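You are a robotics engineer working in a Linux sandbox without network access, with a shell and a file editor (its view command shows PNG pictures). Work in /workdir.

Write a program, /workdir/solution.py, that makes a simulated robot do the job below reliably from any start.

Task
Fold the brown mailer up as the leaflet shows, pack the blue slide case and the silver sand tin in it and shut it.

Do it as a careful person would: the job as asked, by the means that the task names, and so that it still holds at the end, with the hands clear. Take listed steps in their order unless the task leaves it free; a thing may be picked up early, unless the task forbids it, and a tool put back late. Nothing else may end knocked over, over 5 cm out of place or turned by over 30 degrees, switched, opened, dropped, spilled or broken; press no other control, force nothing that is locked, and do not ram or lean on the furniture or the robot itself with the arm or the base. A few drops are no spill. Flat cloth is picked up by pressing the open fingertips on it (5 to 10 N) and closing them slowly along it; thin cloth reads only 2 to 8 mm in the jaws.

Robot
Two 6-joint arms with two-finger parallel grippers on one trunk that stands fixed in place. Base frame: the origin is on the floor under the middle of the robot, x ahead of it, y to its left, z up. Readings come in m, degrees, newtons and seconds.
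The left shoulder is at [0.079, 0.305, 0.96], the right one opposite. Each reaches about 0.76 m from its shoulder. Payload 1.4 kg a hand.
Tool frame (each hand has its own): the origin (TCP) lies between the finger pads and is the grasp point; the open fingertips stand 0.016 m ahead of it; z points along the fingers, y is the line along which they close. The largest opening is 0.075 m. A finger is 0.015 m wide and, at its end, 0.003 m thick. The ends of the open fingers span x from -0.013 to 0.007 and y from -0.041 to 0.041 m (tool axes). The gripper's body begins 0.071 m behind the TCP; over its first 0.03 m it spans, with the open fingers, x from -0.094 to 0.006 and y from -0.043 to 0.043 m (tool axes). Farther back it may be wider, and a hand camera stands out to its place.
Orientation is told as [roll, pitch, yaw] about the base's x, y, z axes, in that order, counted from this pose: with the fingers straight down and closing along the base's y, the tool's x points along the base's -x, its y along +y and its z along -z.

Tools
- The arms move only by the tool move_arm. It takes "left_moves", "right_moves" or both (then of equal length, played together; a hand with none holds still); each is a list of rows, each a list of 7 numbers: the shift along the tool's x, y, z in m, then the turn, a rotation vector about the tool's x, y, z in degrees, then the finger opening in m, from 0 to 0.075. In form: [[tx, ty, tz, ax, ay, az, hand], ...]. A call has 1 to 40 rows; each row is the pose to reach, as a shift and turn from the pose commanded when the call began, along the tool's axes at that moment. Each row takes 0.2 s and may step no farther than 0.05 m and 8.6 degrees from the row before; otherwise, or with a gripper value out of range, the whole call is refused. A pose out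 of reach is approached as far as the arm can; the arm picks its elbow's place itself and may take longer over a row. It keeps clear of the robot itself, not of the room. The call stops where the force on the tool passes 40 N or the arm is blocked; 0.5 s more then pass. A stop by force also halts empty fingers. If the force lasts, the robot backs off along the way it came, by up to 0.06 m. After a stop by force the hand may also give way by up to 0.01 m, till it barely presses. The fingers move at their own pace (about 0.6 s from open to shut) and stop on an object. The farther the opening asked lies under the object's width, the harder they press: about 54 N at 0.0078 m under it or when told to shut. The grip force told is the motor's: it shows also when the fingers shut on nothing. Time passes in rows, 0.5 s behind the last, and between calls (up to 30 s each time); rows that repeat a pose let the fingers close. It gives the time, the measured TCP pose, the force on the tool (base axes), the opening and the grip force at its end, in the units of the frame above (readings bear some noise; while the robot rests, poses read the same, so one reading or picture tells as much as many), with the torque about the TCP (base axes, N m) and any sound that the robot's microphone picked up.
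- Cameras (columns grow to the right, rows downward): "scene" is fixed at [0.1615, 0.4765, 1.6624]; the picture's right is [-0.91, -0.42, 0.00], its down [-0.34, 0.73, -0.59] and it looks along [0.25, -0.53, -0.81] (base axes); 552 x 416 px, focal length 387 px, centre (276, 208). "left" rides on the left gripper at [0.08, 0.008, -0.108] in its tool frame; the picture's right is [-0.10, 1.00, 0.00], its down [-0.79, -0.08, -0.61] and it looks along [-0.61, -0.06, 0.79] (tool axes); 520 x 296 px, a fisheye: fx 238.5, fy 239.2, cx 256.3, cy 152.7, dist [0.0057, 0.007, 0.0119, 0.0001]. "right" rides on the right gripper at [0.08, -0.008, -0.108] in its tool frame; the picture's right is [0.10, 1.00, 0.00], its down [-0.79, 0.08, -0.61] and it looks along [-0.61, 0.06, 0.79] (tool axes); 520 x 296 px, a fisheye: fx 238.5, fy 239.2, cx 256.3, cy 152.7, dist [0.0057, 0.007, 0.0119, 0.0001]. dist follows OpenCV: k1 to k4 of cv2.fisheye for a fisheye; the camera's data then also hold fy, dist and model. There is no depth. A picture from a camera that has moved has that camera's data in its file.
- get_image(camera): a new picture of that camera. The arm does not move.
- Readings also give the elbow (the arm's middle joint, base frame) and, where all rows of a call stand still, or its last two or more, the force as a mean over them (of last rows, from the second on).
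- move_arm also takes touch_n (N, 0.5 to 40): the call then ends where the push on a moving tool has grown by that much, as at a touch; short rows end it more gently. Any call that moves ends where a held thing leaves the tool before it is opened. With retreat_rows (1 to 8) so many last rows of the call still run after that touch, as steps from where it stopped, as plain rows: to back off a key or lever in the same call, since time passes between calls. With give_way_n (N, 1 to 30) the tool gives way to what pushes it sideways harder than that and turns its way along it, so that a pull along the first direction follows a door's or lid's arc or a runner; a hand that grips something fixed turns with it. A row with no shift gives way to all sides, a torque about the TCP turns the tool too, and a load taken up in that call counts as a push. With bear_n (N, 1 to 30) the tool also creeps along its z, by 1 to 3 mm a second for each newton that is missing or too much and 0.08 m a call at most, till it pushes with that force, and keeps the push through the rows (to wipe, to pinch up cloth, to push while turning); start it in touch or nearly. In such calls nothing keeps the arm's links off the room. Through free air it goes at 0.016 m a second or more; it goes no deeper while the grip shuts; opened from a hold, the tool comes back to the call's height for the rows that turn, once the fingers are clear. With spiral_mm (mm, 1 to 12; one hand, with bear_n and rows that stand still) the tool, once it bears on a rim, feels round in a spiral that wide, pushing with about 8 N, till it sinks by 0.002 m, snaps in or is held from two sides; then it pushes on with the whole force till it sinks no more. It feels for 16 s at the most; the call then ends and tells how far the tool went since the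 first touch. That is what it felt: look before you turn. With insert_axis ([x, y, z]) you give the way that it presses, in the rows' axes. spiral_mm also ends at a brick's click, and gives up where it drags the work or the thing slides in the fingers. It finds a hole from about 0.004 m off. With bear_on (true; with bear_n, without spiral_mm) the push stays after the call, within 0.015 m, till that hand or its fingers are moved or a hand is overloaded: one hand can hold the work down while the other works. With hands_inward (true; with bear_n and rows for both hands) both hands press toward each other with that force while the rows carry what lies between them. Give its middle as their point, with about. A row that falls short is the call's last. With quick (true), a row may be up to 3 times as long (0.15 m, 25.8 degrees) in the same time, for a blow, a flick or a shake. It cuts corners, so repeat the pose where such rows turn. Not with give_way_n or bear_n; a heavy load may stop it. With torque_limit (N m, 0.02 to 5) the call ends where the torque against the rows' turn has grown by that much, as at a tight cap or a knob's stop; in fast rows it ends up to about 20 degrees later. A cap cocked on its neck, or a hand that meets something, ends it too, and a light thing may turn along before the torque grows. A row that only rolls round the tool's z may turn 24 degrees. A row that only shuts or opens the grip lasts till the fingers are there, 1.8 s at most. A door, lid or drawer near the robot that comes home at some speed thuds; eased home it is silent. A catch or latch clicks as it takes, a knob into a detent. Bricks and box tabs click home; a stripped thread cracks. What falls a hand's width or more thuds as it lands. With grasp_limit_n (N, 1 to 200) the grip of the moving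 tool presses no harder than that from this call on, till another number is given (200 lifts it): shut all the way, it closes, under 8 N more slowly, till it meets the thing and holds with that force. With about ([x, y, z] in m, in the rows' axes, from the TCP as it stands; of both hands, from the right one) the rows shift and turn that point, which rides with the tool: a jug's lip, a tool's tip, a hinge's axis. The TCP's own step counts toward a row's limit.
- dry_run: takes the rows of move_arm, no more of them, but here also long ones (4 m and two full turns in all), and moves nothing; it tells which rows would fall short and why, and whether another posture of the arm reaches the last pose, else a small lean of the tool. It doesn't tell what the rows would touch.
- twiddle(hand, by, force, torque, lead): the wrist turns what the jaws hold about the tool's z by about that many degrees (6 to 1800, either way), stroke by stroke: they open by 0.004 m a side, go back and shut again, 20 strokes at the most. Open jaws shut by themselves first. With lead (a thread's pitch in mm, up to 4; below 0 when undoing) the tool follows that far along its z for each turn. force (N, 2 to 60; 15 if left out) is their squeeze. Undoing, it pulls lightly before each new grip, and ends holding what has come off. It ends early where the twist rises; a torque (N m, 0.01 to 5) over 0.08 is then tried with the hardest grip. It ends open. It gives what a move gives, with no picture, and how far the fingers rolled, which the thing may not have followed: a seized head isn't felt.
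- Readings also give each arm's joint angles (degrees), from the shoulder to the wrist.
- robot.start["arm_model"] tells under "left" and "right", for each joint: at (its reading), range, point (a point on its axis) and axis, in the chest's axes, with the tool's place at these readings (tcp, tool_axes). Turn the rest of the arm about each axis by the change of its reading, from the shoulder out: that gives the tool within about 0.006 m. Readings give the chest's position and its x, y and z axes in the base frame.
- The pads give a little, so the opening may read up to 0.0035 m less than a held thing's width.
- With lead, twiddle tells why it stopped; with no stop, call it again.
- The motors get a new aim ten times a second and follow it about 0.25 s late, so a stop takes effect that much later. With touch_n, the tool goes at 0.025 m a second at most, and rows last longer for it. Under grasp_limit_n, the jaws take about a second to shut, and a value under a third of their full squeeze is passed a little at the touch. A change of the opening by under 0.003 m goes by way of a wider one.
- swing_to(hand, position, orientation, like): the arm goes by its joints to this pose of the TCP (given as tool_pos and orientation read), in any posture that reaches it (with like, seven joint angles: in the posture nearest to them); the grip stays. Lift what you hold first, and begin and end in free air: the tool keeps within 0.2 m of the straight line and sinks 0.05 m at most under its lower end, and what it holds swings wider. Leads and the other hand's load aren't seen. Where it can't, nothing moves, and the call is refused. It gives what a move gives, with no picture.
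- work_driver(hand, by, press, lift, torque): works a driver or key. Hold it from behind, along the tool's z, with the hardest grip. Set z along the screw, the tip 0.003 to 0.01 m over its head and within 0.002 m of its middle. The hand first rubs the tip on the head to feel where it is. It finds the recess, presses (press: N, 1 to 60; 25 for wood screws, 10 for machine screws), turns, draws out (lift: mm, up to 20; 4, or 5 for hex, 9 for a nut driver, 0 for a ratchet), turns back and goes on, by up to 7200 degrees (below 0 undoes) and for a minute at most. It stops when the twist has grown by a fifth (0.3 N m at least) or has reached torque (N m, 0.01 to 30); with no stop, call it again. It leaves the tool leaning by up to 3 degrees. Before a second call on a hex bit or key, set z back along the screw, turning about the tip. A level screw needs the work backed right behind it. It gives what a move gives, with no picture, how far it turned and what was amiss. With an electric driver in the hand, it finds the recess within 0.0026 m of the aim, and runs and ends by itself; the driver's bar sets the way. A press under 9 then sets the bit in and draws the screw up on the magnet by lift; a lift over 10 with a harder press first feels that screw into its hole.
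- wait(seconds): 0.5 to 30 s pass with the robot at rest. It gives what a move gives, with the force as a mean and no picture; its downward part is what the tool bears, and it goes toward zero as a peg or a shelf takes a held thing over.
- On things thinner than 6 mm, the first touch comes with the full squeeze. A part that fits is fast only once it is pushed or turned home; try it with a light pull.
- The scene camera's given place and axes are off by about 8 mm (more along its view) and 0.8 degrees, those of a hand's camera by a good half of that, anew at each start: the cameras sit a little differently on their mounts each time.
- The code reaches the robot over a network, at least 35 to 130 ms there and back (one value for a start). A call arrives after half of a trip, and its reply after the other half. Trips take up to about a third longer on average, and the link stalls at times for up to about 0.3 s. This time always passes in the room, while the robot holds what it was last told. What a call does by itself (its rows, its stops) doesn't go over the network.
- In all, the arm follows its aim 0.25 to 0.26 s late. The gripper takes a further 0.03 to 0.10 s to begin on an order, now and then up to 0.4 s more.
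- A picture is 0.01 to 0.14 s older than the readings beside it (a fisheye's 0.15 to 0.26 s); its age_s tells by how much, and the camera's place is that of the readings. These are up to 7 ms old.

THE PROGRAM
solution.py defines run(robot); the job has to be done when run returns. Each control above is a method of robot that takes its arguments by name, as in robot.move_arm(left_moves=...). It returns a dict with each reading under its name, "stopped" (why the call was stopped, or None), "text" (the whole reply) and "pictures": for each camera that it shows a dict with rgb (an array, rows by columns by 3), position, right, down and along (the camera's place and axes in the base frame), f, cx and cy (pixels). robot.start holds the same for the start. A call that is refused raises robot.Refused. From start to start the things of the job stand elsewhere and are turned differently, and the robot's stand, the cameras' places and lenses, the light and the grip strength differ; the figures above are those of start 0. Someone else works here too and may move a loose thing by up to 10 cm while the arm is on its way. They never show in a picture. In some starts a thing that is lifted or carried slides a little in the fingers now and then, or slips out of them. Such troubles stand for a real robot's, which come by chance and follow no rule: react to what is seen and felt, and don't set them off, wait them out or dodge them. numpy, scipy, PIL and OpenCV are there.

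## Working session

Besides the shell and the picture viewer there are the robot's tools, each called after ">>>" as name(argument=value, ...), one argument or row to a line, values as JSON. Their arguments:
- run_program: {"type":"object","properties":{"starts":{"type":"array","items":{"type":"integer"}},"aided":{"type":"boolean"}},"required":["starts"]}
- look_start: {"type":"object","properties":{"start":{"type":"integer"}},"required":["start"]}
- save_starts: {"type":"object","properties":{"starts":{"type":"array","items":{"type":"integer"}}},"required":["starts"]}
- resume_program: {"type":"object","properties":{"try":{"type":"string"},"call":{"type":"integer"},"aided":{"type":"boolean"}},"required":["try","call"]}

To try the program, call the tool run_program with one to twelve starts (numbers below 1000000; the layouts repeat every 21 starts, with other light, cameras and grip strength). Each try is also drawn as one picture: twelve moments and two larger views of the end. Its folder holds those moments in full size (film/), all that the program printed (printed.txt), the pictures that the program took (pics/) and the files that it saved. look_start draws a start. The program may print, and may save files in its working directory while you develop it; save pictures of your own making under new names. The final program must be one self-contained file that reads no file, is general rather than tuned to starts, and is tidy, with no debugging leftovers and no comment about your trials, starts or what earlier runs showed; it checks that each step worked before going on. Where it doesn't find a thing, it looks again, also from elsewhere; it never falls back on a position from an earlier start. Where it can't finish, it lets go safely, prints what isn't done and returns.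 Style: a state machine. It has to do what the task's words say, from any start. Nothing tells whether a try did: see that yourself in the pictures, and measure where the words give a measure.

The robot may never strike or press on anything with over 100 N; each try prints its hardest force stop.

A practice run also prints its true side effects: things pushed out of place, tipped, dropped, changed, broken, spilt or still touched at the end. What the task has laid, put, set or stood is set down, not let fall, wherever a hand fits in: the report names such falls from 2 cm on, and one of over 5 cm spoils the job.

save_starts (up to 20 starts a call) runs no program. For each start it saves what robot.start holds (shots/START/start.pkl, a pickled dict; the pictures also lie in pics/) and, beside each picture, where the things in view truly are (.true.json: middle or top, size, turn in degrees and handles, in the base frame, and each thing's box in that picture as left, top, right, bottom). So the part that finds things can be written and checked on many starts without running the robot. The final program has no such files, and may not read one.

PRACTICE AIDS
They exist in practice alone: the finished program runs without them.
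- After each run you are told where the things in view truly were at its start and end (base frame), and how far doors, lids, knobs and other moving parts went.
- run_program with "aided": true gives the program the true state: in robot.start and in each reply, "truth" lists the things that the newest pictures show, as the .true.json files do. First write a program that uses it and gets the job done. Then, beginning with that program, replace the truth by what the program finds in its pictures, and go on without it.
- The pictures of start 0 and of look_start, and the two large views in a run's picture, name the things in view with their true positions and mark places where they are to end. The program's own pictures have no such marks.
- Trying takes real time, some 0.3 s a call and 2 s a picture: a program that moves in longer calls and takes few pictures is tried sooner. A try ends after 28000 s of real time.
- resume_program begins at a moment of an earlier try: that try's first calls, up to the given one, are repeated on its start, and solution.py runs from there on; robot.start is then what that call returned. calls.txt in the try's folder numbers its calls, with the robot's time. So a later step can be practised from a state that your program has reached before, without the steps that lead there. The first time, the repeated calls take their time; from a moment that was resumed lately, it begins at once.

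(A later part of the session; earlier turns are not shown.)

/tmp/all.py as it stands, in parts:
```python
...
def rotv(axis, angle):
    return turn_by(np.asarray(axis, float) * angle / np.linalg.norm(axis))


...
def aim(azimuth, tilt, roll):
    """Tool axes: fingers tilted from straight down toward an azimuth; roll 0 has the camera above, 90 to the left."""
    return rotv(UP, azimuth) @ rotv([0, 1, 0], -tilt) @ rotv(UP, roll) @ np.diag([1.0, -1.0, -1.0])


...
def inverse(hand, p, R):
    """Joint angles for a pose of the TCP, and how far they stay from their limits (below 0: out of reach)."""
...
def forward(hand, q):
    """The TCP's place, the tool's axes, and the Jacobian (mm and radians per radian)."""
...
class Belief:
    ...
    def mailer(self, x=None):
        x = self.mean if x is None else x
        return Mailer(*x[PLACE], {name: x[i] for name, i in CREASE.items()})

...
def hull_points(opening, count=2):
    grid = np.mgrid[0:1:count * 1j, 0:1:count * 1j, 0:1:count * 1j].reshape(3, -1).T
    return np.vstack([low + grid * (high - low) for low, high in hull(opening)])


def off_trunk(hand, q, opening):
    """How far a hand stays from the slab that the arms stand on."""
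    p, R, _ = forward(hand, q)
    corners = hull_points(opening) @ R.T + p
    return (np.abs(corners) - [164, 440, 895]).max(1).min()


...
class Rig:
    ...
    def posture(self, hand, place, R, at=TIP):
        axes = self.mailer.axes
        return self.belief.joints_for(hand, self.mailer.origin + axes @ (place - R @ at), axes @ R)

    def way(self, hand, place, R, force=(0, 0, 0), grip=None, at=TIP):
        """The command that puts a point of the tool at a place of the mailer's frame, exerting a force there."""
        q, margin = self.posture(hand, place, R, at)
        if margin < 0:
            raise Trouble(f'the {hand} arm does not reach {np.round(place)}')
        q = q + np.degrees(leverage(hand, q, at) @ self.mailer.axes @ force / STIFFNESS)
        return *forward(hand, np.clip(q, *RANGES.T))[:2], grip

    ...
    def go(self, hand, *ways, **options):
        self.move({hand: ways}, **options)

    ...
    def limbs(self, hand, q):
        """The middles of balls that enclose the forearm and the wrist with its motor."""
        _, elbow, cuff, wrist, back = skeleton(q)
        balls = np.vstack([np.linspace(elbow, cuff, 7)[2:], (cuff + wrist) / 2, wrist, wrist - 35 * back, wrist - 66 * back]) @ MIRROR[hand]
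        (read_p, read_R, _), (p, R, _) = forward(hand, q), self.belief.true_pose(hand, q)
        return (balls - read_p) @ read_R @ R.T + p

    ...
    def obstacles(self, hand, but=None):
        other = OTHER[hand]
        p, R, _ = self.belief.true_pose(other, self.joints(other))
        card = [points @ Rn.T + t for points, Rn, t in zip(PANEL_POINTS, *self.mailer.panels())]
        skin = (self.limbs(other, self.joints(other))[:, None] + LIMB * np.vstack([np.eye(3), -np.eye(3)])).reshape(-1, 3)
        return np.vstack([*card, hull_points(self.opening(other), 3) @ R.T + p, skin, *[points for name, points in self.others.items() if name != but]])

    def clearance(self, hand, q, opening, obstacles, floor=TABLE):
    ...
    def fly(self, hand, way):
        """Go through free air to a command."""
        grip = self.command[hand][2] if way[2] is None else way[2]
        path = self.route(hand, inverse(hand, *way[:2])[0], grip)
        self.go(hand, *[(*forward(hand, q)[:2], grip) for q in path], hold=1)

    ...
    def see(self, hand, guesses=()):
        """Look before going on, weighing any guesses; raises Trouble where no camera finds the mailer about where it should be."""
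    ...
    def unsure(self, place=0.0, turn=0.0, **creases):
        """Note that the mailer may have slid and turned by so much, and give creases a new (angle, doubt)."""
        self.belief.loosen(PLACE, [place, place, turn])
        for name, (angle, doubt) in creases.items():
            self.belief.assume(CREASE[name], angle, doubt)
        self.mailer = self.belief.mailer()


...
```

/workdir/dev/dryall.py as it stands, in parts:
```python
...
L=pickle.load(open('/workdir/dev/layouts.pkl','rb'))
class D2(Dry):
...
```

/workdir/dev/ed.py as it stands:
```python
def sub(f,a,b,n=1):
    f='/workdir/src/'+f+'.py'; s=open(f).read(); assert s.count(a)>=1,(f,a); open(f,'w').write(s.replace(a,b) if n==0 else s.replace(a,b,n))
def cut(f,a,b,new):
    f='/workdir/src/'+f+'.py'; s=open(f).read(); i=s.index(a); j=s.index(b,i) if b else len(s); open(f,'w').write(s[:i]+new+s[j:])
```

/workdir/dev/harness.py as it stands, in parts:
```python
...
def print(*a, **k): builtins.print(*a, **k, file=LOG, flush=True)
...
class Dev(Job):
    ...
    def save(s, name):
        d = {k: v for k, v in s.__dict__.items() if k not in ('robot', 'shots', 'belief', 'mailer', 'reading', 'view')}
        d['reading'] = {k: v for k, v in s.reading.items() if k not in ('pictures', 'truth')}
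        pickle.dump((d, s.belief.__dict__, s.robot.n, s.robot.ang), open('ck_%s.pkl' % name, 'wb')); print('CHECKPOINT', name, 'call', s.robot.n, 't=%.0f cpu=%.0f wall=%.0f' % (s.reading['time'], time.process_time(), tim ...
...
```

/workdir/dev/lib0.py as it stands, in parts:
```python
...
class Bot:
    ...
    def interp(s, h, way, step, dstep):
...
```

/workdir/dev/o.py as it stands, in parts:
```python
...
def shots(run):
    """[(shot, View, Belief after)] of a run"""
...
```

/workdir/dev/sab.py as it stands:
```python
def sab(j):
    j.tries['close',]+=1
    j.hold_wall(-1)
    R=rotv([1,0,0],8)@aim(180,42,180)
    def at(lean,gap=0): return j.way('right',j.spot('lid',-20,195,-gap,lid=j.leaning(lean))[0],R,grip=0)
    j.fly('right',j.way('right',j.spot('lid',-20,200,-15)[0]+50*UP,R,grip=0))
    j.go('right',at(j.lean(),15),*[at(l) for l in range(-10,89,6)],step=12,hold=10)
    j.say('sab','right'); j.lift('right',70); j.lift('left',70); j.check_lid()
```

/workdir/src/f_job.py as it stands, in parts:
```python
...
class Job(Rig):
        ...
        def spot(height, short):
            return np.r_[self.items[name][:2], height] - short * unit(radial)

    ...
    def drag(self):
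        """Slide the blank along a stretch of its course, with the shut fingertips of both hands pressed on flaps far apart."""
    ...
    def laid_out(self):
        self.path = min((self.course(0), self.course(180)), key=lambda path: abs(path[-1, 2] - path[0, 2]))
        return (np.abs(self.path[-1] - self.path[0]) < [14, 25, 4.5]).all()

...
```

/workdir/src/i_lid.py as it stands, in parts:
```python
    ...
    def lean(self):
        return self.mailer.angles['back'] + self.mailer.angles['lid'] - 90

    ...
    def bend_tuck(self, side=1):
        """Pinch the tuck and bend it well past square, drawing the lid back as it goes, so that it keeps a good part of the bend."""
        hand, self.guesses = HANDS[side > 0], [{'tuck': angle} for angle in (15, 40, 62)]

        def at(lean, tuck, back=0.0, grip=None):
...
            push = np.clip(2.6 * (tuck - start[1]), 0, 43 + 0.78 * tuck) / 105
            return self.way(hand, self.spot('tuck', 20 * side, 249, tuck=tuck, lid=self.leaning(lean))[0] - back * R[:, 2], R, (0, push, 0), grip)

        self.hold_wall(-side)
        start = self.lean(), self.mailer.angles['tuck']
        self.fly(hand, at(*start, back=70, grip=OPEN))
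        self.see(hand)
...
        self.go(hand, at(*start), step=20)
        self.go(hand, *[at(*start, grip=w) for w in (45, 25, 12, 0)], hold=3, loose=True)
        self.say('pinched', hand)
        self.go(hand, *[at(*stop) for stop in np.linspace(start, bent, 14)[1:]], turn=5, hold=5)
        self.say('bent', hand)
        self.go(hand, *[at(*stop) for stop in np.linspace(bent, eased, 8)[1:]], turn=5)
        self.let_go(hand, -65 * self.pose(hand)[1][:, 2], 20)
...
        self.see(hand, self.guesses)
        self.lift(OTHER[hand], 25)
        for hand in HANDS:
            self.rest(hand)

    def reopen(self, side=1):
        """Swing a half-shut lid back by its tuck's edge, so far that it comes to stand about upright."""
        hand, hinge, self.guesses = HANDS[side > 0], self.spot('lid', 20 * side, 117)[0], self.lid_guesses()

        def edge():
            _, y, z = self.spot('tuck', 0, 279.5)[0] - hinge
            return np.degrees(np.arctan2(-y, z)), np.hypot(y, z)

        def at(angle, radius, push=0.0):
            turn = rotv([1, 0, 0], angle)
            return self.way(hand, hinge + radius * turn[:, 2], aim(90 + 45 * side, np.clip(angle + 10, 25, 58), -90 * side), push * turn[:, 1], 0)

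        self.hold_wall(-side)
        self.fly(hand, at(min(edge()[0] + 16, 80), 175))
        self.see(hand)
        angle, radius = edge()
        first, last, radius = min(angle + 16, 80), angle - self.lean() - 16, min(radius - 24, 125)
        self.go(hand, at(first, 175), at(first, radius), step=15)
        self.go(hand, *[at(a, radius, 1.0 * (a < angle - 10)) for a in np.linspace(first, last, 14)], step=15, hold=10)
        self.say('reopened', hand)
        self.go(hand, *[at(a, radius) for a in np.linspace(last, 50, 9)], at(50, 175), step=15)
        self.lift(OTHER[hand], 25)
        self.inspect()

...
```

>>> resume_program(
  try="068_start31",
  call=340,
  aided=true,
)

```text
start 31: the program ran to its end; ended at 946 s after 71 calls; force stops 0; side effects: none; picture: runs/071_start31/film.png
truly, at the start (base frame, m): brown mailer middle [0.354, -0.154, 0.741], turned -75.0 degrees; blue slide case middle [0.545, 0.114, 0.749], turned -104.0 degrees; brown mailer inside top [0.358, -0.153, 0.743], turned -75.0 degrees; silver sand tin middle [0.569, -0.321, 0.749], turned -105.0 degrees; brown mailer right front ear middle [0.302, -0.281, 0.741], turned to -0.0 degrees (shut 90.0, open 0.0); brown mailer front wall middle [0.272, -0.177, 0.741], turned to 0.0 degrees (shut 90.0, open 0.0); brown mailer right outer wall middle [0.386, -0.27, 0.741], turned to -0.0 degrees (shut 90.0, open 0.0); brown mailer right wall top middle [0.395, -0.303, 0.741], turned to 0.0 degrees (shut 90.0, open 0.0); brown mailer right inner wall middle [0.404, -0.336, 0.741], turned to 0.0 degrees (shut 90.0, open 0.0); brown mailer right back ear middle [0.464, -0.236, 0.741], turned to 0.0 degrees (shut 90.0, open 0.0); brown mailer back wall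 middle [0.437, -0.131, 0.741], turned to -0.0 degrees (shut 90.0, open 0.0); brown mailer left front ear middle [0.244, -0.071, 0.741], turned to -0.0 degrees (shut 90.0, open 0.0); brown mailer left outer wall middle [0.322, -0.038, 0.741], turned to -0.0 degrees (shut 90.0, open 0.0); brown mailer right lid wing middle [0.544, -0.205, 0.741], turned to 0.0 degrees (shut 90.0, open 0.0); brown mailer left wall top middle [0.313, -0.005, 0.741], turned to 0.0 degrees (shut 90.0, open 0.0); brown mailer left back ear middle [0.406, -0.027, 0.741], turned to 0.0 degrees (shut 90.0, open 0.0)
truly, at the end (base frame, m): brown mailer middle [0.403, -0.011, 0.741], turned -88.0 degrees; blue slide case middle [0.405, 0.02, 0.752], turned 1.0 degrees; silver sand tin middle [0.413, -0.038, 0.752], turned 7.0 degrees; brown mailer right wall top middle [0.405, -0.096, 0.805], turned to 87.0 degrees (shut 90.0, open 0.0); brown mailer right lid wing middle [0.404, -0.086, 0.824], turned to 94.2 degrees (shut 90.0, open 0.0); brown mailer right outer wall middle [0.406, -0.1, 0.773], turned to 89.6 degrees (shut 90.0, open 0.0); brown mailer left wall top middle [0.4, 0.074, 0.805], turned to 84.8 degrees (shut 90.0, open 0.0); brown mailer right inner wall middle [0.405, -0.092, 0.774], turned to 92.3 degrees (shut 90.0, open 0.0); brown mailer left lid wing middle [0.399, 0.064, 0.824], turned to 94.6 degrees (shut 90.0, open 0.0); brown mailer left outer wall middle [0.4, 0.077, 0.773], turned to 89.6 degrees (shut 90.0, open 0.0); brown mailer left inner wall middle [0.4, 0.07, 0.774], turned to 94.5 degrees (shut 90.0, open 0.0); brown mailer tuck flap middle [0.353, -0.013, 0.869], turned to 60.4 degrees (shut 90.0, open 0.0); brown mailer lid middle [0.418, -0.011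, 0.841], turned to 45.3 degrees (shut 90.0, open 0.0); brown mailer front wall middle [0.349, -0.013, 0.773], turned to 89.7 degrees (shut 90.0, open 0.0)
truly, parts that move: brown mailer right front ear turns from 90 (shut) to 0 (open) degrees: -0 at the start, -0 to 89.5 on the way, 89.5 at the end; brown mailer front wall turns from 90 (shut) to 0 (open) degrees: 0 at the start, 0 to 89.7 on the way, 89.7 at the end; brown mailer right outer wall turns from 90 (shut) to 0 (open) degrees: -0 at the start, -0 to 89.6 on the way, 89.6 at the end; brown mailer right wall top turns from 90 (shut) to 0 (open) degrees: 0 at the start, 0 to 87.1 on the way, 87 at the end; brown mailer right inner wall turns from 90 (shut) to 0 (open) degrees: 0 at the start, 0 to 92.3 on the way, 92.3 at the end; brown mailer right back ear turns from 90 (shut) to 0 (open) degrees: 0 at the start, 0 to 89.5 on the way, 89.5 at the end; brown mailer back wall turns from 90 (shut) to 0 (open) degrees: -0 at the start, -0 to 91.2 on the way, 91.1 at the end; brown mailer left front ear turns from 90 (shut) to 0 (open) degrees: -0 at the start, -0 to -0 on the way, -0 at the end
END 411 False {('lay_out',): 2, ('reopen',): 3, ('recover',): 3}
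```

```bash
cd /workdir; cat $(ls -d runs/071*)/log.txt | cut -c1-200
```

```text
342 look left 0.84 box err -4 -3 -0.2 
345 holding L[-89.3 -45.6  62.3] F[ -0.    0.1 -12.1] w0.2 | box err -4 -3 -0.2 
347 sab R[-24.4 -10.2  77.8] F[-1.  -0.3 -3.2] w0.0 | box err -4 -3 -0.2 back=91 lid=80
361 end lean 47 {'back': (90, 91.2), 'lid': (47, 45.4), 'tuck': (58, 60.0)} | box err -6 -3 -0.9 lid=45
CHECKPOINT sab call 361 t=810 cpu=9 wall=71
363 look left 0.74 box err -5 -3 -0.7 
365 holding L[-91.6 -45.4  60.3] F[  0.9   0.  -12. ] w0.0 | box err -5 -3 -0.7 
   SOUND 366 ["right hand out of reach, approached as far as the arm can: row 24 (row 24: the arm would meet the robot's body; short by 0.017 m a"]
366 TROUBLE the robot stopped: out of reach, approached as far as the arm can: row 24 (row 24: the arm would meet the robot's body; short by 0.017 m and 5.0 degrees) | box err -5 -3 -0.7 
reopen: the robot stopped: out of reach, approached as far as the arm can: row 24 (row 24: the arm would meet the robot's body; short by 0.017 m and 5.0 degrees)
   SOUND 370 ["right hand out of reach, approached as far as the arm can: row 2 (row 2: the arm would meet the robot's body; short by 0.016 m and"]
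CHECKPOINT 377reopen call 377 t=854 cpu=18 wall=128
379 look left 0.83 box err -4 -3 0.4 
382 holding L[-87.8 -45.5  64.2] F[ -1.    0.1 -12.1] w0.2 | box err -4 -3 0.4 
   SOUND 383 ["right hand out of reach, approached as far as the arm can: row 24 (row 24: the arm would meet the robot's body; short by 0.02 m an"]
383 TROUBLE the robot stopped: out of reach, approached as far as the arm can: row 24 (row 24: the arm would meet the robot's body; short by 0.02 m and 5.0 degrees) | box err -4 -3 0.4 
reopen: the robot stopped: out of reach, approached as far as the arm can: row 24 (row 24: the arm would meet the robot's body; short by 0.02 m and 5.0 degrees)
   SOUND 387 ["right hand out of reach, approached as far as the arm can: row 2 (row 2: the arm would meet the robot's body; short by 0.015 m and"]
CHECKPOINT 394reopen call 394 t=900 cpu=27 wall=181
396 look left 0.81 box err -4 -3 0.7 
399 holding L[-87.7 -45.   64. ] F[ -0.8   0.6 -12. ] w0.0 | box err -4 -3 0.7 
   SOUND 400 ["right hand out of reach, approached as far as the arm can: row 24 (row 24: the arm would meet the robot's body; short by 0.022 m a"]
400 TROUBLE the robot stopped: out of reach, approached as far as the arm can: row 24 (row 24: the arm would meet the robot's body; short by 0.022 m and 6.0 degrees) | box err -4 -3 0.7 
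reopen: the robot stopped: out of reach, approached as far as the arm can: row 24 (row 24: the arm would meet the robot's body; short by 0.022 m and 6.0 degrees)
   SOUND 404 ["right hand out of reach, approached as far as the arm can: row 2 (row 2: the arm would meet the robot's body; short by 0.014 m and"]
CHECKPOINT 411reopen call 411 t=945 cpu=36 wall=238
Not done: the lid is not shut.
CHECKPOINT work call 411 t=945 cpu=36 wall=238
```

```bash
cd /workdir; cat > dev/reop.py <<'E'
exec(open('/workdir/dev/dryall.py').read().split("if __name__")[0])
def mk(bx,yaw,lean,tuck):
    j=D2(bx,-5,yaw,0); j.table=L[15]['table']; j.log=[]
    j.unsure(front=(90,1),back=(90,1),lid=(lean,1),tuck=(tuck,1),**{k+s:(90,1) for s in '+-' for k in ('wing','front_ear','back_ear','outer','top','inner')}); return j
def probe(j,angle,radius,az,top):
    hinge=j.spot('lid',20,117)[0]; turn=rotv([1,0,0],angle); R=aim(90+az,np.clip(angle+10,25,top),-90)
    q,m=j.posture('right',hinge+radius*turn[:,2],R); p,Rr,_=forward('right',q)
    l=j.limbs('right',q); i=l[:,0].argmin()
    h=hull_points(0)@Rr.T+p
    return 'm%.0f limb%s hull%.0f clr%.0f'%(m,l[i].round(),h[:,0].min(),j.clearance('right',q,0,j.obstacles('right')))
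print('fail',probe(mk(403,-88,47,58),80,175,45,58))
print('pass',probe(mk(417,-86,53,37),80,175,45,58),probe(mk(421,-83,52,24),76,175,45,58))
for bx,yaw in ((380,-83),(380,-97),(403,-88)):
  for az,top in ((45,58),(55,58),(62,62),(70,65)):
    j=mk(bx,yaw,47,60); print(bx,yaw,az,top,*[probe(j,a,r,az,top) for a,r in ((80,156),(80,135),(80,118))],probe(mk(bx,yaw,-12,55),5,118,az,top),sep=' | ')
E
python3 dev/reop.py; sed -n '/def reopen/,/def close/p' src/i_lid.py | head -3
```

```text
fail m9 limb[ 104. -206. 1135.] hull88 clr-31
pass m9 limb[ 113. -209. 1134.] hull107 clr-15 m9 limb[ 110. -229. 1142.] hull120 clr-5
380 | -83 | 45 | 58 | m6 limb[ 108. -212. 1133.] hull95 clr-30 | m9 limb[ 123. -205. 1129.] hull116 clr-10 | m11 limb[ 134. -201. 1126.] hull132 clr3 | m18 limb[ 197. -181. 1193.] hull286 clr0
380 | -83 | 55 | 58 | m4 limb[ 117. -224. 1134.] hull117 clr-22 | m7 limb[ 132. -218. 1130.] hull138 clr-1 | m10 limb[ 144. -214. 1127.] hull154 clr0 | m7 limb[ 200. -187. 1193.] hull296 clr0
380 | -83 | 62 | 62 | m2 limb[ 140. -217.  954.] hull134 clr-13 | m6 limb[ 153. -216. 1119.] hull154 clr2 | m9 limb[ 164. -214. 1117.] hull171 clr0 | m-1 limb[ 204. -191. 1193.] hull306 clr0
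380 | -83 | 70 | 65 | m3 limb[ 153. -227.  947.] hull157 clr-5 | m7 limb[ 172. -221.  944.] hull178 clr6 | m6 limb[ 182. -221. 1110.] hull194 clr0 | m-11 limb[ 211. -193. 1193.] hull313 clr0
380 | -97 | 45 | 58 | m17 limb[  97. -180. 1132.] hull70 clr-38 | m18 limb[ 109. -177. 1129.] hull90 clr-19 | m19 limb[ 120. -174. 1125.] hull107 clr-3 | m33 limb[ 191. -176. 1193.] hull274 clr0
380 | -97 | 55 | 58 | m12 limb[ 103. -193. 1132.] hull83 clr-37 | m13 limb[ 116. -190. 1128.] hull104 clr-17 | m15 limb[ 128. -187. 1125.] hull120 clr-0 | m22 limb[ 190. -186. 1194.] hull278 clr0
380 | -97 | 62 | 62 | m7 limb[ 116. -187. 1120.] hull93 clr-34 | m9 limb[ 131. -185. 1116.] hull114 clr-13 | m11 limb[ 143. -185. 1113.] hull130 clr-0 | m14 limb[ 191. -191. 1195.] hull284 clr0
380 | -97 | 70 | 65 | m4 limb[ 127. -196.  940.] hull111 clr-26 | m5 limb[ 143. -195.  937.] hull131 clr-8 | m7 limb[ 156. -194.  934.] hull148 clr-11 | m5 limb[ 194. -196. 1195.] hull293 clr0
403 | -88 | 45 | 58 | m11 limb[ 116. -200. 1131.] hull107 clr-12 | m14 limb[ 130. -195. 1128.] hull128 clr8 | m16 limb[ 142. -191. 1124.] hull144 clr3 | m21 limb[ 212. -174. 1189.] hull304 clr0
403 | -88 | 55 | 58 | m9 limb[ 125. -212. 1132.] hull126 clr-6 | m12 limb[ 139. -208. 1128.] hull147 clr8 | m15 limb[ 151. -205. 1125.] hull164 clr0 | m10 limb[ 214. -182. 1190.] hull312 clr0
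403 | -88 | 62 | 62 | m7 limb[ 143. -208. 1121.] hull140 clr1 | m10 limb[ 157. -207. 1117.] hull161 clr2 | m13 limb[ 168. -206. 1115.] hull178 clr0 | m2 limb[ 217. -186. 1190.] hull320 clr0
403 | -88 | 70 | 65 | m7 limb[ 161. -214.  944.] hull162 clr-2 | m11 limb[ 176. -212. 1110.] hull183 clr6 | m10 limb[ 186. -213. 1107.] hull199 clr0 | m-7 limb[ 223. -190. 1190.] hull330 clr0
    def reopen(self, side=1):
        """Swing a half-shut lid back by its tuck's edge, so far that it comes to stand about upright."""
        hand, hinge, self.guesses = HANDS[side > 0], self.spot('lid', 20 * side, 117)[0], self.lid_guesses()
```

```bash
cd /workdir; cat >> dev/reop.py <<'E'
print()
def pr(j,angle,radius,az,top,roll):
    hinge=j.spot('lid',20,117)[0]; turn=rotv([1,0,0],angle); R=aim(90+az,np.clip(angle+10,25,top),roll)
    q,m=j.posture('right',hinge+radius*turn[:,2],R); return m,off_trunk('right',q,0),j.clearance('right',q,0,j.obstacles('right'))
js=[mk(bx,yaw,47,60) for bx,yaw in ((380,-83),(380,-97),(420,-83),(420,-97))]
for roll in (-150,-120,-90,-60,-30,0,90,120,150,180):
  for az,top in ((30,55),(45,58),(60,62)):
    o=[]
    for a,r in ((80,155),(80,118),(50,118),(5,118)):
        v=np.array([pr(j,a,r,az,top,roll) for j in js]).min(0); o.append('%.0f,%.0f,%.0f'%tuple(v))
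    if float(o[0].split(',')[0])>-5: print(roll,az,top,*o,sep='  ')
E
python3 dev/reop.py | sed -n '/^$/,$p'
```

```text
-150  30  55  18,-32,-32  22,4,0  31,29,5  38,134,60
-150  45  58  12,-3,-3  17,33,0  26,59,4  38,159,60
-150  60  62  9,19,19  16,22,0  25,81,3  35,185,60
-120  30  55  17,-2,-2  21,22,0  29,54,4  41,167,60
-120  45  58  9,-3,-3  14,14,0  22,55,3  42,155,60
-120  60  62  5,-10,-10  12,9,0  21,52,3  28,150,60
-90  30  55  15,-32,-32  18,3,3  25,29,5  31,134,60
-90  45  58  6,-38,-38  11,-3,-3  18,23,5  15,129,60
-90  60  62  2,-34,-34  9,-0,-0  9,28,5  -2,128,60
-60  30  55  11,-41,-41  8,-5,-5  5,21,6  0,117,60
-60  45  58  -3,-35,-35  -6,-16,-16  -8,27,6  -17,120,60
90  30  55  3,-17,-17  9,-4,-4  13,42,5  19,150,60
90  45  58  8,-23,-23  12,-11,-11  19,35,5  36,146,60
90  60  62  8,-26,-26  15,-8,-8  22,37,4  33,141,60
120  30  55  10,-34,-34  16,-21,-21  25,14,6  41,130,60
120  45  58  10,-43,-43  16,-17,-17  23,8,6  37,128,60
120  60  62  10,-38,-38  16,-8,-8  25,24,5  30,131,60
150  30  55  14,-55,-55  20,-22,-22  29,7,5  38,120,60
150  45  58  12,-47,-47  19,-16,-16  27,9,4  35,124,60
150  60  62  12,-35,-35  17,1,0  27,27,3  29,129,60
180  30  55  17,-53,-53  22,-17,-17  31,9,4  37,119,60
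180  45  58  13,-35,-35  19,1,0  28,27,3  35,127,60
180  60  62  12,-6,-6  17,30,0  27,55,3  31,151,60
```

```bash
cd /workdir; python3 - <<'E'
exec(open('/workdir/dev/ed.py').read())
sub('i_lid',"""            turn = rotv([1, 0, 0], angle)
            return self.way(hand, hinge + radius * turn[:, 2], aim(90 + 45 * side, np.clip(angle + 10, 25, 58), -90 * side), push * turn[:, 1], 0)
""","""            turn, (azimuth, roll) = rotv([1, 0, 0], angle), (np.interp(angle, [40, 70], ends) for ends in ([45, 54], [-90, -145]))
            return self.way(hand, hinge + radius * turn[:, 2], aim(90 + azimuth * side, np.clip(angle + 10, 25, 60), roll * side), push * turn[:, 1], 0)
""")
sub('i_lid',"""        self.fly(hand, at(min(edge()[0] + 16, 80), 175))
        self.see(hand)
        angle, radius = edge()
        first, last, radius = min(angle + 16, 80), angle - self.lean() - 16, min(radius - 24, 125)
        self.go(hand, at(first, 175), at(first, radius), step=15)
""","""        self.fly(hand, at(min(edge()[0] + 16, 80), edge()[1] + 20))
        self.see(hand)
        angle, radius = edge()
        first, last, outside, radius = min(angle + 16, 80), angle - self.lean() - 20, radius + 20, min(radius - 24, 125)
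        self.go(hand, at(first, outside), at(first, radius), step=15)
""")
sub('i_lid',"at(50, 175), step=15)","at(50, outside), step=15)")
E
./mk "@sab work" 068_start31/340close dev/sab.py
```

```text
/workdir/runs/068_start31/ck_340close.pkl call 340
```

>>> resume_program(
  try="068_start31",
  call=340,
  aided=true,
)

```text
start 31: the program ran to its end; ended at 996 s after 86 calls; force stops 0; side effects: none; picture: runs/072_start31/film.png
truly, at the start (base frame, m): brown mailer middle [0.354, -0.154, 0.741], turned -75.0 degrees; blue slide case middle [0.545, 0.114, 0.749], turned -104.0 degrees; brown mailer inside top [0.358, -0.153, 0.743], turned -75.0 degrees; silver sand tin middle [0.569, -0.321, 0.749], turned -105.0 degrees; brown mailer right front ear middle [0.302, -0.281, 0.741], turned to -0.0 degrees (shut 90.0, open 0.0); brown mailer front wall middle [0.272, -0.177, 0.741], turned to 0.0 degrees (shut 90.0, open 0.0); brown mailer right outer wall middle [0.386, -0.27, 0.741], turned to -0.0 degrees (shut 90.0, open 0.0); brown mailer right wall top middle [0.395, -0.303, 0.741], turned to 0.0 degrees (shut 90.0, open 0.0); brown mailer right inner wall middle [0.404, -0.336, 0.741], turned to 0.0 degrees (shut 90.0, open 0.0); brown mailer right back ear middle [0.464, -0.236, 0.741], turned to 0.0 degrees (shut 90.0, open 0.0); brown mailer back wall middle [0.437, -0.131, 0.741], turned to -0.0 degrees (shut 90.0, open 0.0); brown mailer left front ear middle [0.244, -0.071, 0.741], turned to -0.0 degrees (shut 90.0, open 0.0); brown mailer left outer wall middle [0.322, -0.038, 0.741], turned to -0.0 degrees (shut 90.0, open 0.0); brown mailer right lid wing middle [0.544, -0.205, 0.741], turned to 0.0 degrees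 (shut 90.0, open 0.0); brown mailer left wall top middle [0.313, -0.005, 0.741], turned to 0.0 degrees (shut 90.0, open 0.0); brown mailer left back ear middle [0.406, -0.027, 0.741], turned to 0.0 degrees (shut 90.0, open 0.0)
truly, at the end (base frame, m): brown mailer middle [0.403, -0.007, 0.741], turned -89.0 degrees; brown mailer right wall top middle [0.404, -0.093, 0.805], turned to 86.9 degrees (shut 90.0, open 0.0); brown mailer left wall top middle [0.402, 0.078, 0.805], turned to 85.4 degrees (shut 90.0, open 0.0); brown mailer right outer wall middle [0.404, -0.096, 0.773], turned to 89.6 degrees (shut 90.0, open 0.0); brown mailer right inner wall middle [0.404, -0.089, 0.774], turned to 92.4 degrees (shut 90.0, open 0.0); brown mailer left outer wall middle [0.402, 0.081, 0.773], turned to 89.6 degrees (shut 90.0, open 0.0); brown mailer left inner wall middle [0.402, 0.074, 0.774], turned to 93.9 degrees (shut 90.0, open 0.0); brown mailer left lid wing middle [0.406, 0.068, 0.779], turned to 94.7 degrees (shut 90.0, open 0.0); brown mailer front wall middle [0.349, -0.008, 0.773], turned to 89.6 degrees (shut 90.0, open 0.0); brown mailer tuck flap middle [0.353, -0.008, 0.772], turned to 85.8 degrees (shut 90.0, open 0.0); brown mailer lid middle [0.406, -0.007, 0.802], turned to 93.5 degrees (shut 90.0, open 0.0)
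truly, parts that move: brown mailer right front ear turns from 90 (shut) to 0 (open) degrees: -0 at the start, -0 to 89.5 on the way, 89.5 at the end; brown mailer front wall turns from 90 (shut) to 0 (open) degrees: 0 at the start, 0 to 89.7 on the way, 89.6 at the end; brown mailer right outer wall turns from 90 (shut) to 0 (open) degrees: -0 at the start, -0 to 89.6 on the way, 89.6 at the end; brown mailer right wall top turns from 90 (shut) to 0 (open) degrees: 0 at the start, 0 to 87.1 on the way, 86.9 at the end; brown mailer right inner wall turns from 90 (shut) to 0 (open) degrees: 0 at the start, 0 to 92.4 on the way, 92.4 at the end; brown mailer right back ear turns from 90 (shut) to 0 (open) degrees: 0 at the start, 0 to 89.5 on the way, 89.5 at the end; brown mailer back wall turns from 90 (shut) to 0 (open) degrees: -0 at the start, -0 to 91.2 on the way, 89 at the end; brown mailer left front ear turns from 90 (shut) to 0 (open) degrees: -0 at the start, -0 to 89.5 on the way, 89.5 at the end
END 426 True {('lay_out',): 2, ('bend_tuck',): 2, ('close',): 2}
```

```bash
cd /workdir; cat $(ls -d runs/072*)/log.txt | cut -c1-200
```

```text
342 look left 0.84 box err -4 -3 -0.2 
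345 holding L[-89.4 -45.5  62.4] F[  0.2   0.1 -12.2] w0.2 | box err -4 -3 -0.2 
347 sab R[-24.   -9.7  77.2] F[-0.5 -0.5 -2.5] w0.0 | box err -4 -3 -0.2 back=91 lid=81
361 end lean 47 {'back': (91, 91.2), 'lid': (46, 45.7), 'tuck': (59, 59.9)} | box err -4 -3 -0.1 lid=46
CHECKPOINT sab call 361 t=810 cpu=9 wall=69
363 look left 0.78 box err -4 -3 -0.0 
365 holding L[-89.5 -44.7  63.3] F[  0.7  -0.1 -12.8] w0.0 | box err -4 -3 -0.0 
367 look right 0.79 box err -4 -3 -0.1 
369 reopened R[ 21.1  55.  186. ] F[-0.4  0.9 -1. ] w0.0 | box err -4 -3 -0.1 lid=-16 tuck=42
CHECKPOINT 377bend_tuck call 377 t=861 cpu=17 wall=130
379 look left 0.78 box err -4 -3 0.0 lid=-1(+1~1) tuck=47(-0~1)
381 holding L[-89.2 -45.3  62.5] F[ -0.4  -0.  -11.9] w0.1 | box err -4 -3 0.0 
383 look right 0.78 box err -4 -2 0.1 
385 pinched R[ 20.   29.6 186.4] F[ 0.2 -0.6 -0.1] w1.9 | box err -4 -2 0.1 
386 bent R[ 20.3  92.8 155.6] F[-0.7  2.9 -0.6] w1.9 | box err -4 -2 0.1 back=84 lid=-28 tuck=112
390 look right 0.72 box err -3 -1 -0.1 back=84(+7~0) lid=-5(-12~1) tuck=60(+3~1)
CHECKPOINT 395close call 395 t=912 cpu=19 wall=187
397 look left 0.68 box err -4 -1 -0.0 back=84(+7~0) lid=-5(-12~1)
399 holding L[-89.7 -46.1  61.1] F[ -1.1   0.1 -15.1] w0.1 | box err -4 -1 -0.0 
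401 look right 0.88 box err -4 -1 0.0 back=84(+7~0) lid=-5(-12~1)
402 astride R[-40.1  58.  142.1] F[-0.2  0.3 -0.3] w74.8 | box err -4 -1 0.0 
403 close [] miss [-0.   0.4 -0.7] shift [0. 0. 0.] R[-40.  -32.1 153.1] F[-0.2 -1.3 -0.3] w74.9 | box err -4 -1 0.0 back=88 lid=38
404 close [] miss [ 0.2 -1.6  0.9] shift [ 0.  -0.3  0.5] R[-39.8 -22.6 150.1] F[-0.6 -0.6 -0.6] w49.7 | box err -4 -1 0.0 
405 close [] miss [-0.8 -0.7 -0.3] shift [ 0.   0.8 -0.2] R[-40.8 -14.3 124.5] F[ 0.3  1.2 -0.5] w47.0 | box err -4 -1 0.0 lid=42 tuck=86
406 close [] miss [ 0.4 -1.  -1.3] shift [0.  1.3 0.1] R[-39.6 -16.1 116.4] F[ 0.3  1.4 -0.5] w42.1 | box err -4 -1 0.0 lid=47 tuck=97
407 close [] miss [ 0.8 -0.6 -0.3] shift [0. 2. 1.] R[-39.2 -18.1 110.2] F[ 0.   2.1 -1.2] w38.3 | box err -4 -1 0.0 lid=50 tuck=105
408 close [] miss [ 0.8 -0.  -0.5] shift [0.  2.4 1.2] R[-39.2 -22.1 100.9] F[ 0.2  2.4 -0.9] w38.3 | box err -4 -1 0.0 lid=57 tuck=107
409 close [] miss [0.8 0.  0.1] shift [0.  2.5 1.6] R[-39.2 -26.   92.1] F[-0.6  3.  -1.8] w38.3 | box err -4 -1 0.0 lid=63
410 close [] miss [0.9 0.8 0.4] shift [0.  2.4 1.5] R[-39.1 -28.6  82.5] F[-1.1  3.6 -2.2] w38.3 | box err -4 -1 0.0 lid=70
411 close [] miss [-0.   5.8 -3.7] shift [ 0.  0. -3.] R[-40.  -39.4  68. ] F[-0.2 -1.1 -1.8] w55.8 | box err -4 -2 0.0 lid=94 tuck=86
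412 pressed R[-40.  -39.6  67.9] F[-0.2 -1.  -1.7] w55.8 L[-81.3 -48.1  68.2] F[ -1.5  -0.3 -14.6] w0.1 | box err -4 -1 0.0 
426 end lean 89 {'back': (89, 89.0), 'lid': (90, 93.5), 'tuck': (88, 85.8)} | box err -2 -2 -0.5 
CHECKPOINT 426done call 426 t=995 cpu=29 wall=305
The mailer is folded up, packed and shut.
CHECKPOINT work call 426 t=995 cpu=29 wall=305
```

```bash
cd /workdir; python3 - <<'E'
exec(open('/workdir/dev/ed.py').read())
sub('i_lid',"self.unsure(1.5, 1, lid=(-9, 4), tuck=(62, 8))","self.unsure(1.5, 1, back=(84, 1.5), lid=(-9, 4), tuck=(62, 8))")
E
./mk work; cat > /tmp/d49.py <<'E'
exec(open('/workdir/dev/dryall.py').read().split("if __name__")[0])
S=pickle.load(open('/workdir/runs/068_start49/shots.pkl','rb')); sh=[s for s in S if s['n']==73][0]
d,b,n,ang=pickle.load(open('/workdir/runs/068_start49/ck_34lay_out.pkl','rb'))
class D4(D2):
    on=False
    def say(s,t,*a,**k):
        print(t[:60]); s.on=True
    def move(s,ways,*a,**k):
        if s.on and len(ways)==2:
            for w in ways['left']:
                q=inverse('left',*w[:2])[0]; print('  ',w[0].round(),q.round(),round(off_trunk('left',q,0)),s.limbs('left',q)[:,0].min().round())
        D2.move(s,ways,*a,**k)
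j=D4(0,0,0); j.belief.__dict__.update(sh['post']); j.mailer=j.belief.mailer(); j.table=d['table']; j.foot=d['foot']; j.others={'leaflet':d['others']['leaflet']}; j.log=[]
print(j.table,j.foot); j.reading=dict(j.reading,left_force=0,right_force=0); j.laid_out(); print(j.path[[0,-1]]); j.drag()
E
python3 /tmp/d49.py | head -42; python3 -c "
from PIL import Image
W=Image.new('RGB',(1280,400))
for i,f in enumerate(['04_154s','05_195s']): W.paste(Image.open('runs/068_start49/film/%s.png'%f).convert('RGB'),(640*i,0))
W.save('pics/a.png')"
```

```text
[[ 292. -800.]
 [ 988.  584.]] 736.0
[[551.8  30.7 103.4]
 [440.   50.  180. ]]
spots {'left': (190, 0), 'right': (-106, 174)}
   [498. 229. 791.] [ 9. 57. 63. 59. 88. -9.] 236 376.0
   [498. 229. 765.] [ 9. 60. 64. 55. 88. -9.] 235 379.0
   [498. 229. 761.] [ 9. 60. 65. 55. 88. -9.] 235 379.0
   [498. 229. 757.] [ 9. 60. 65. 54. 88. -9.] 235 380.0
   [498. 229. 753.] [ 9. 61. 65. 54. 88. -9.] 235 380.0
   [499. 229. 746.] [ 9. 61. 65. 52. 88. -9.] 236 381.0
pressed
   [450. 225. 748.] [10. 58. 74. 55. 86. -8.] 200 368.0
   [433. 222. 749.] [11. 54. 80. 51. 86. -7.] 183 356.0
   [417. 217. 750.] [12. 51. 86. 48. 86. -6.] 167 344.0
drag 0 0
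   [402. 212. 749.] [13. 49. 92. 45. 85. -5.] 151 332.0
   [387. 206. 750.] [14. 46. 97. 43. 85. -4.] 136 320.0
   [373. 200. 751.] [ 16.  44. 101.  40.  85.  -3.] 122 308.0
drag 0 0
   [360. 193. 751.] [ 17.  41. 105.  38.  85.  -1.] 108 297.0
   [347. 185. 751.] [ 19.  40. 109.  36.  85.   1.] 94 287.0
   [335. 177. 752.] [ 21.  38. 112.  34.  85.   3.] 81 276.0
drag 0 0
   [323. 168. 752.] [ 23.  36. 114.  32.  85.   5.] 69 266.0
   [312. 160. 753.] [ 25.  35. 116.  31.  85.   7.] 58 257.0
   [312. 160. 753.] [ 25.  35. 116.  31.  85.   7.] 58 257.0
drag 0 0
   [312. 160. 753.] [ 25.  35. 116.  31.  85.   7.] 58 257.0
   [312. 160. 753.] [ 25.  35. 116.  31.  85.   7.] 58 257.0
   [312. 160. 753.] [ 25.  35. 116.  31.  85.   7.] 58 257.0
drag 0 0
dragged
```

View /workdir/pics/a.png

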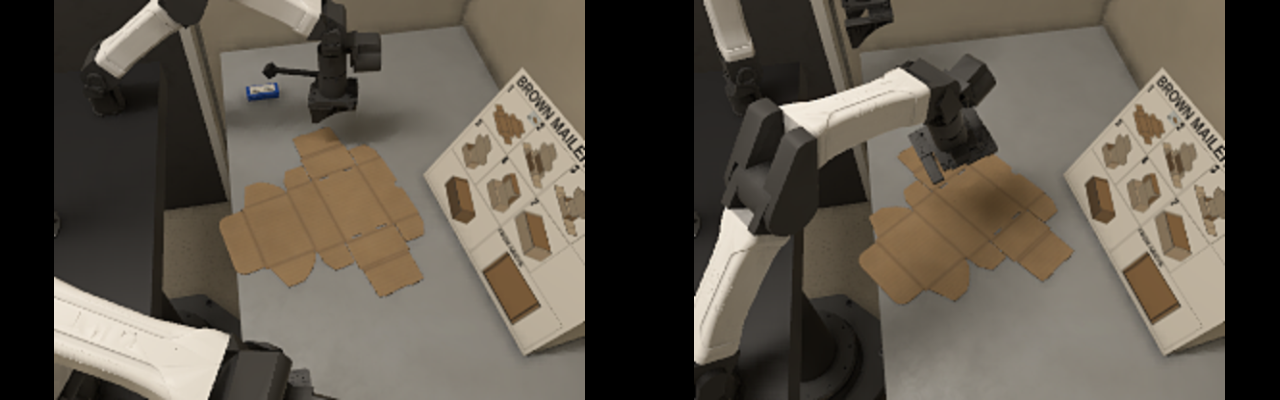

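```bash
cd /workdir; ./final; python3 -m pyflakes solution.py 2>&1 | head; grep -n "self.say\|self.save\|close \[\]" solution.py | head; wc -l solution.py; sed -n '/    def bend_tuck/,/    def press_lid/p' solution.py; cp solution.py dev/final_073.py; rm -rf dev/src_073; cp -r src dev/src_073
```

```text
python3.13: No module named pyflakes
1974 solution.py
    def bend_tuck(self, side=1):
        """Pinch the tuck and bend it well past square, drawing the lid back as it goes, so that it keeps a good part of the bend."""
        hand, self.guesses = HANDS[side > 0], [{'tuck': angle} for angle in (15, 40, 62)]

        def at(lean, tuck, back=0.0, grip=None):
            R = rotv([1, 0, 0], lean + tuck) @ aim(90 + 90 * side, 32 + back / 5, 180)
            push = np.clip(2.6 * (tuck - start[1]), 0, 43 + 0.78 * tuck) / 105
            return self.way(hand, self.spot('tuck', 20 * side, 249, tuck=tuck, lid=self.leaning(lean))[0] - back * R[:, 2], R, (0, push, 0), grip)

        self.hold_wall(-side)
        start = self.lean(), self.mailer.angles['tuck']
        self.fly(hand, at(*start, back=70, grip=OPEN))
        self.see(hand)
        start, bent, eased = (self.lean(), self.mailer.angles['tuck']), (-39, 116), (-16, 63)
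        self.go(hand, at(*start), step=20)
        self.go(hand, *[at(*start, grip=w) for w in (45, 25, 12, 0)], hold=3, loose=True)
        self.go(hand, *[at(*stop) for stop in np.linspace(start, bent, 14)[1:]], turn=5, hold=5)
        self.go(hand, *[at(*stop) for stop in np.linspace(bent, eased, 8)[1:]], turn=5)
        self.let_go(hand, -65 * self.pose(hand)[1][:, 2], 20)
        self.unsure(1.5, 1, back=(84, 1.5), lid=(-9, 4), tuck=(62, 8))
        self.see(hand, self.guesses)
        self.lift(OTHER[hand], 25)
        for hand in HANDS:
            self.rest(hand)

    def reopen(self, side=1):
        """Swing a half-shut lid back by its tuck's edge, so far that it comes to stand about upright."""
        hand, hinge, self.guesses = HANDS[side > 0], self.spot('lid', 20 * side, 117)[0], self.lid_guesses()

        def edge():
            _, y, z = self.spot('tuck', 0, 279.5)[0] - hinge
            return np.degrees(np.arctan2(-y, z)), np.hypot(y, z)

        def at(angle, radius, push=0.0):
            turn, (azimuth, roll) = rotv([1, 0, 0], angle), (np.interp(angle, [40, 70], ends) for ends in ([45, 54], [-90, -145]))
            return self.way(hand, hinge + radius * turn[:, 2], aim(90 + azimuth * side, np.clip(angle + 10, 25, 60), roll * side), push * turn[:, 1], 0)

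        self.hold_wall(-side)
        self.fly(hand, at(min(edge()[0] + 16, 80), edge()[1] + 20))
        self.see(hand)
        angle, radius = edge()
        first, last, outside, radius = min(angle + 16, 80), angle - self.lean() - 20, radius + 20, min(radius - 24, 125)
        self.go(hand, at(first, outside), at(first, radius), step=15)
        self.go(hand, *[at(a, radius, 1.0 * (a < angle - 10)) for a in np.linspace(first, last, 14)], step=15, hold=10)
        self.go(hand, *[at(a, radius) for a in np.linspace(last, 50, 9)], at(50, outside), step=15)
        self.lift(OTHER[hand], 25)
        self.inspect()

    def close(self, side=1):
        """The rear finger brings the lid forward; the other comes down on the tuck and bends it in behind the front wall as the lid sinks."""
        hand, holder, rest = HANDS[side > 0], HANDS[side < 0], dict(self.mailer.angles)
        x, corner, shift = -40 * side, np.array([7.0, 0, 16]), np.zeros(3)
        self.guesses = self.lid_guesses()
        brace = self.hold_wall(-side, 17)

        def axes(roll):
            return rotv([1, 0, 0], roll) @ aim(90 + 90 * side, 40, 180)

        def on_lid(lean, roll, opening, force, y=188, gap=0.0):
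            """Place, axes, force and opening with the rear fingertip on the lid."""
            point, inward = self.spot('lid', x, y, -gap, lid=self.leaning(lean))
            return point - rotv([1, 0, 0], roll) @ [0, opening / 2, 0], axes(roll), force * inward, opening

        def reached(step, least):
            """The step, as a function of the hand's roll, at the least roll that the arm reaches."""
            steps = [step(roll) for roll in least + np.arange(0, 26, 4)]
            return next((each for each in steps if self.posture(hand, *each[:2], corner)[1] > 5), steps[-1])

        def leading(lean, opening=OPEN, gap=0.0):
            least, force, y = (np.interp(lean, [5, 35], ends) for ends in ([5, -22], [0.6, 1.2], [206, 208]))
            return reached(lambda roll: on_lid(lean, roll, opening, force * (gap == 0), y, gap), least)

        def astride(height):
            span = 58 * np.sin(np.radians(self.lean() + self.mailer.angles['tuck']))
            place, *step = leading(self.lean(), gap=(OPEN - span) / 2)
            return self.way(hand, place + height * np.array([0.5 * side, 0, 1]), *step, at=corner)

        def straddle(lean, tuck):
            """The same with one fingertip on the tuck and the other on the lid."""
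            lid = self.leaning(lean)
            (behind, inward), (on_tuck, normal) = (self.spot(name, x, y, 0, lid=lid, tuck=tuck) for name, y in (('lid', 190), ('tuck', 254)))
            moments = [np.clip(2.6 * (angle - rest[name]), 0, 44 + 0.8 * angle) for name, angle in (('lid', lid), ('tuck', tuck))]
            push = moments[1] / 32
            force = push * normal + inward * (moments[0] - push * (32 + 104.7 * np.cos(np.radians(tuck)))) / 95

            def step(roll):
                back = rotv([1, 0, 0], roll) @ [0, 1, 0]
                opening = np.clip((behind - on_tuck) @ inward / min(back @ inward, -0.05), 25, OPEN)
                return on_tuck + back * opening / 2, axes(roll), 0.5 * force, opening

            return reached(step, max(lean + tuck / 2 - 90, -22))

        def play(steps, **options):
            """Go through steps; returns the shift that makes up for the arm's lag."""
            self.move({hand: [self.way(hand, place + shift, *step, at=corner) for place, *step in steps],
                       holder: [brace(step[2]) for step in steps]}, loose=True, **options)
            return np.clip(shift + 0.7 * (steps[-1][0] - self.pose(hand, corner)[0]), [0, -10, -10], [0, 6, 10])

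        self.fly(hand, astride(62))
        self.see(hand)
        rest = dict(self.mailer.angles)
        self.go(hand, astride(0), step=12, hold=1)
        shift = play([leading(lean) for lean in np.linspace(self.lean(), 35, 12)], hold=1)
        shift = play([leading(35, opening) for opening in (66, 58, 50)], hold=2)
        stops = np.maximum([0, rest['tuck']], [(35, 60), (38, 92), (42, 104), (47, 112), (54, 114), (61, 114), (68, 112)])
        for a, b in zip(stops, stops[1:]):
            shift = play([straddle(*stop) for stop in np.linspace(a, b, int(np.abs(b - a).max() / 3.5) + 2)[1:]], hold=1)
        shift = np.minimum(shift, [0, 0, -3])
        play([on_lid(*stop) for stop in ((74, 20, 38, 1.5), (80, 6, 42, 2), (86, -6, 50, 2), (90, -12, 56, 2.5))], step=5, turn=4, hold=8)
        self.wait(8)
        self.lift(hand, 70)
        self.lift(holder, 70)
        self.check_lid()

    def press_lid(self):
```

```bash
cd /workdir; cmp solution.py dev/final_073.py && echo same; python3 -c "import ast;ast.parse(open('solution.py').read());print('ok')"; ls runs | tail -3
```

```text
same
ok
070_start31
071_start31
072_start31
```

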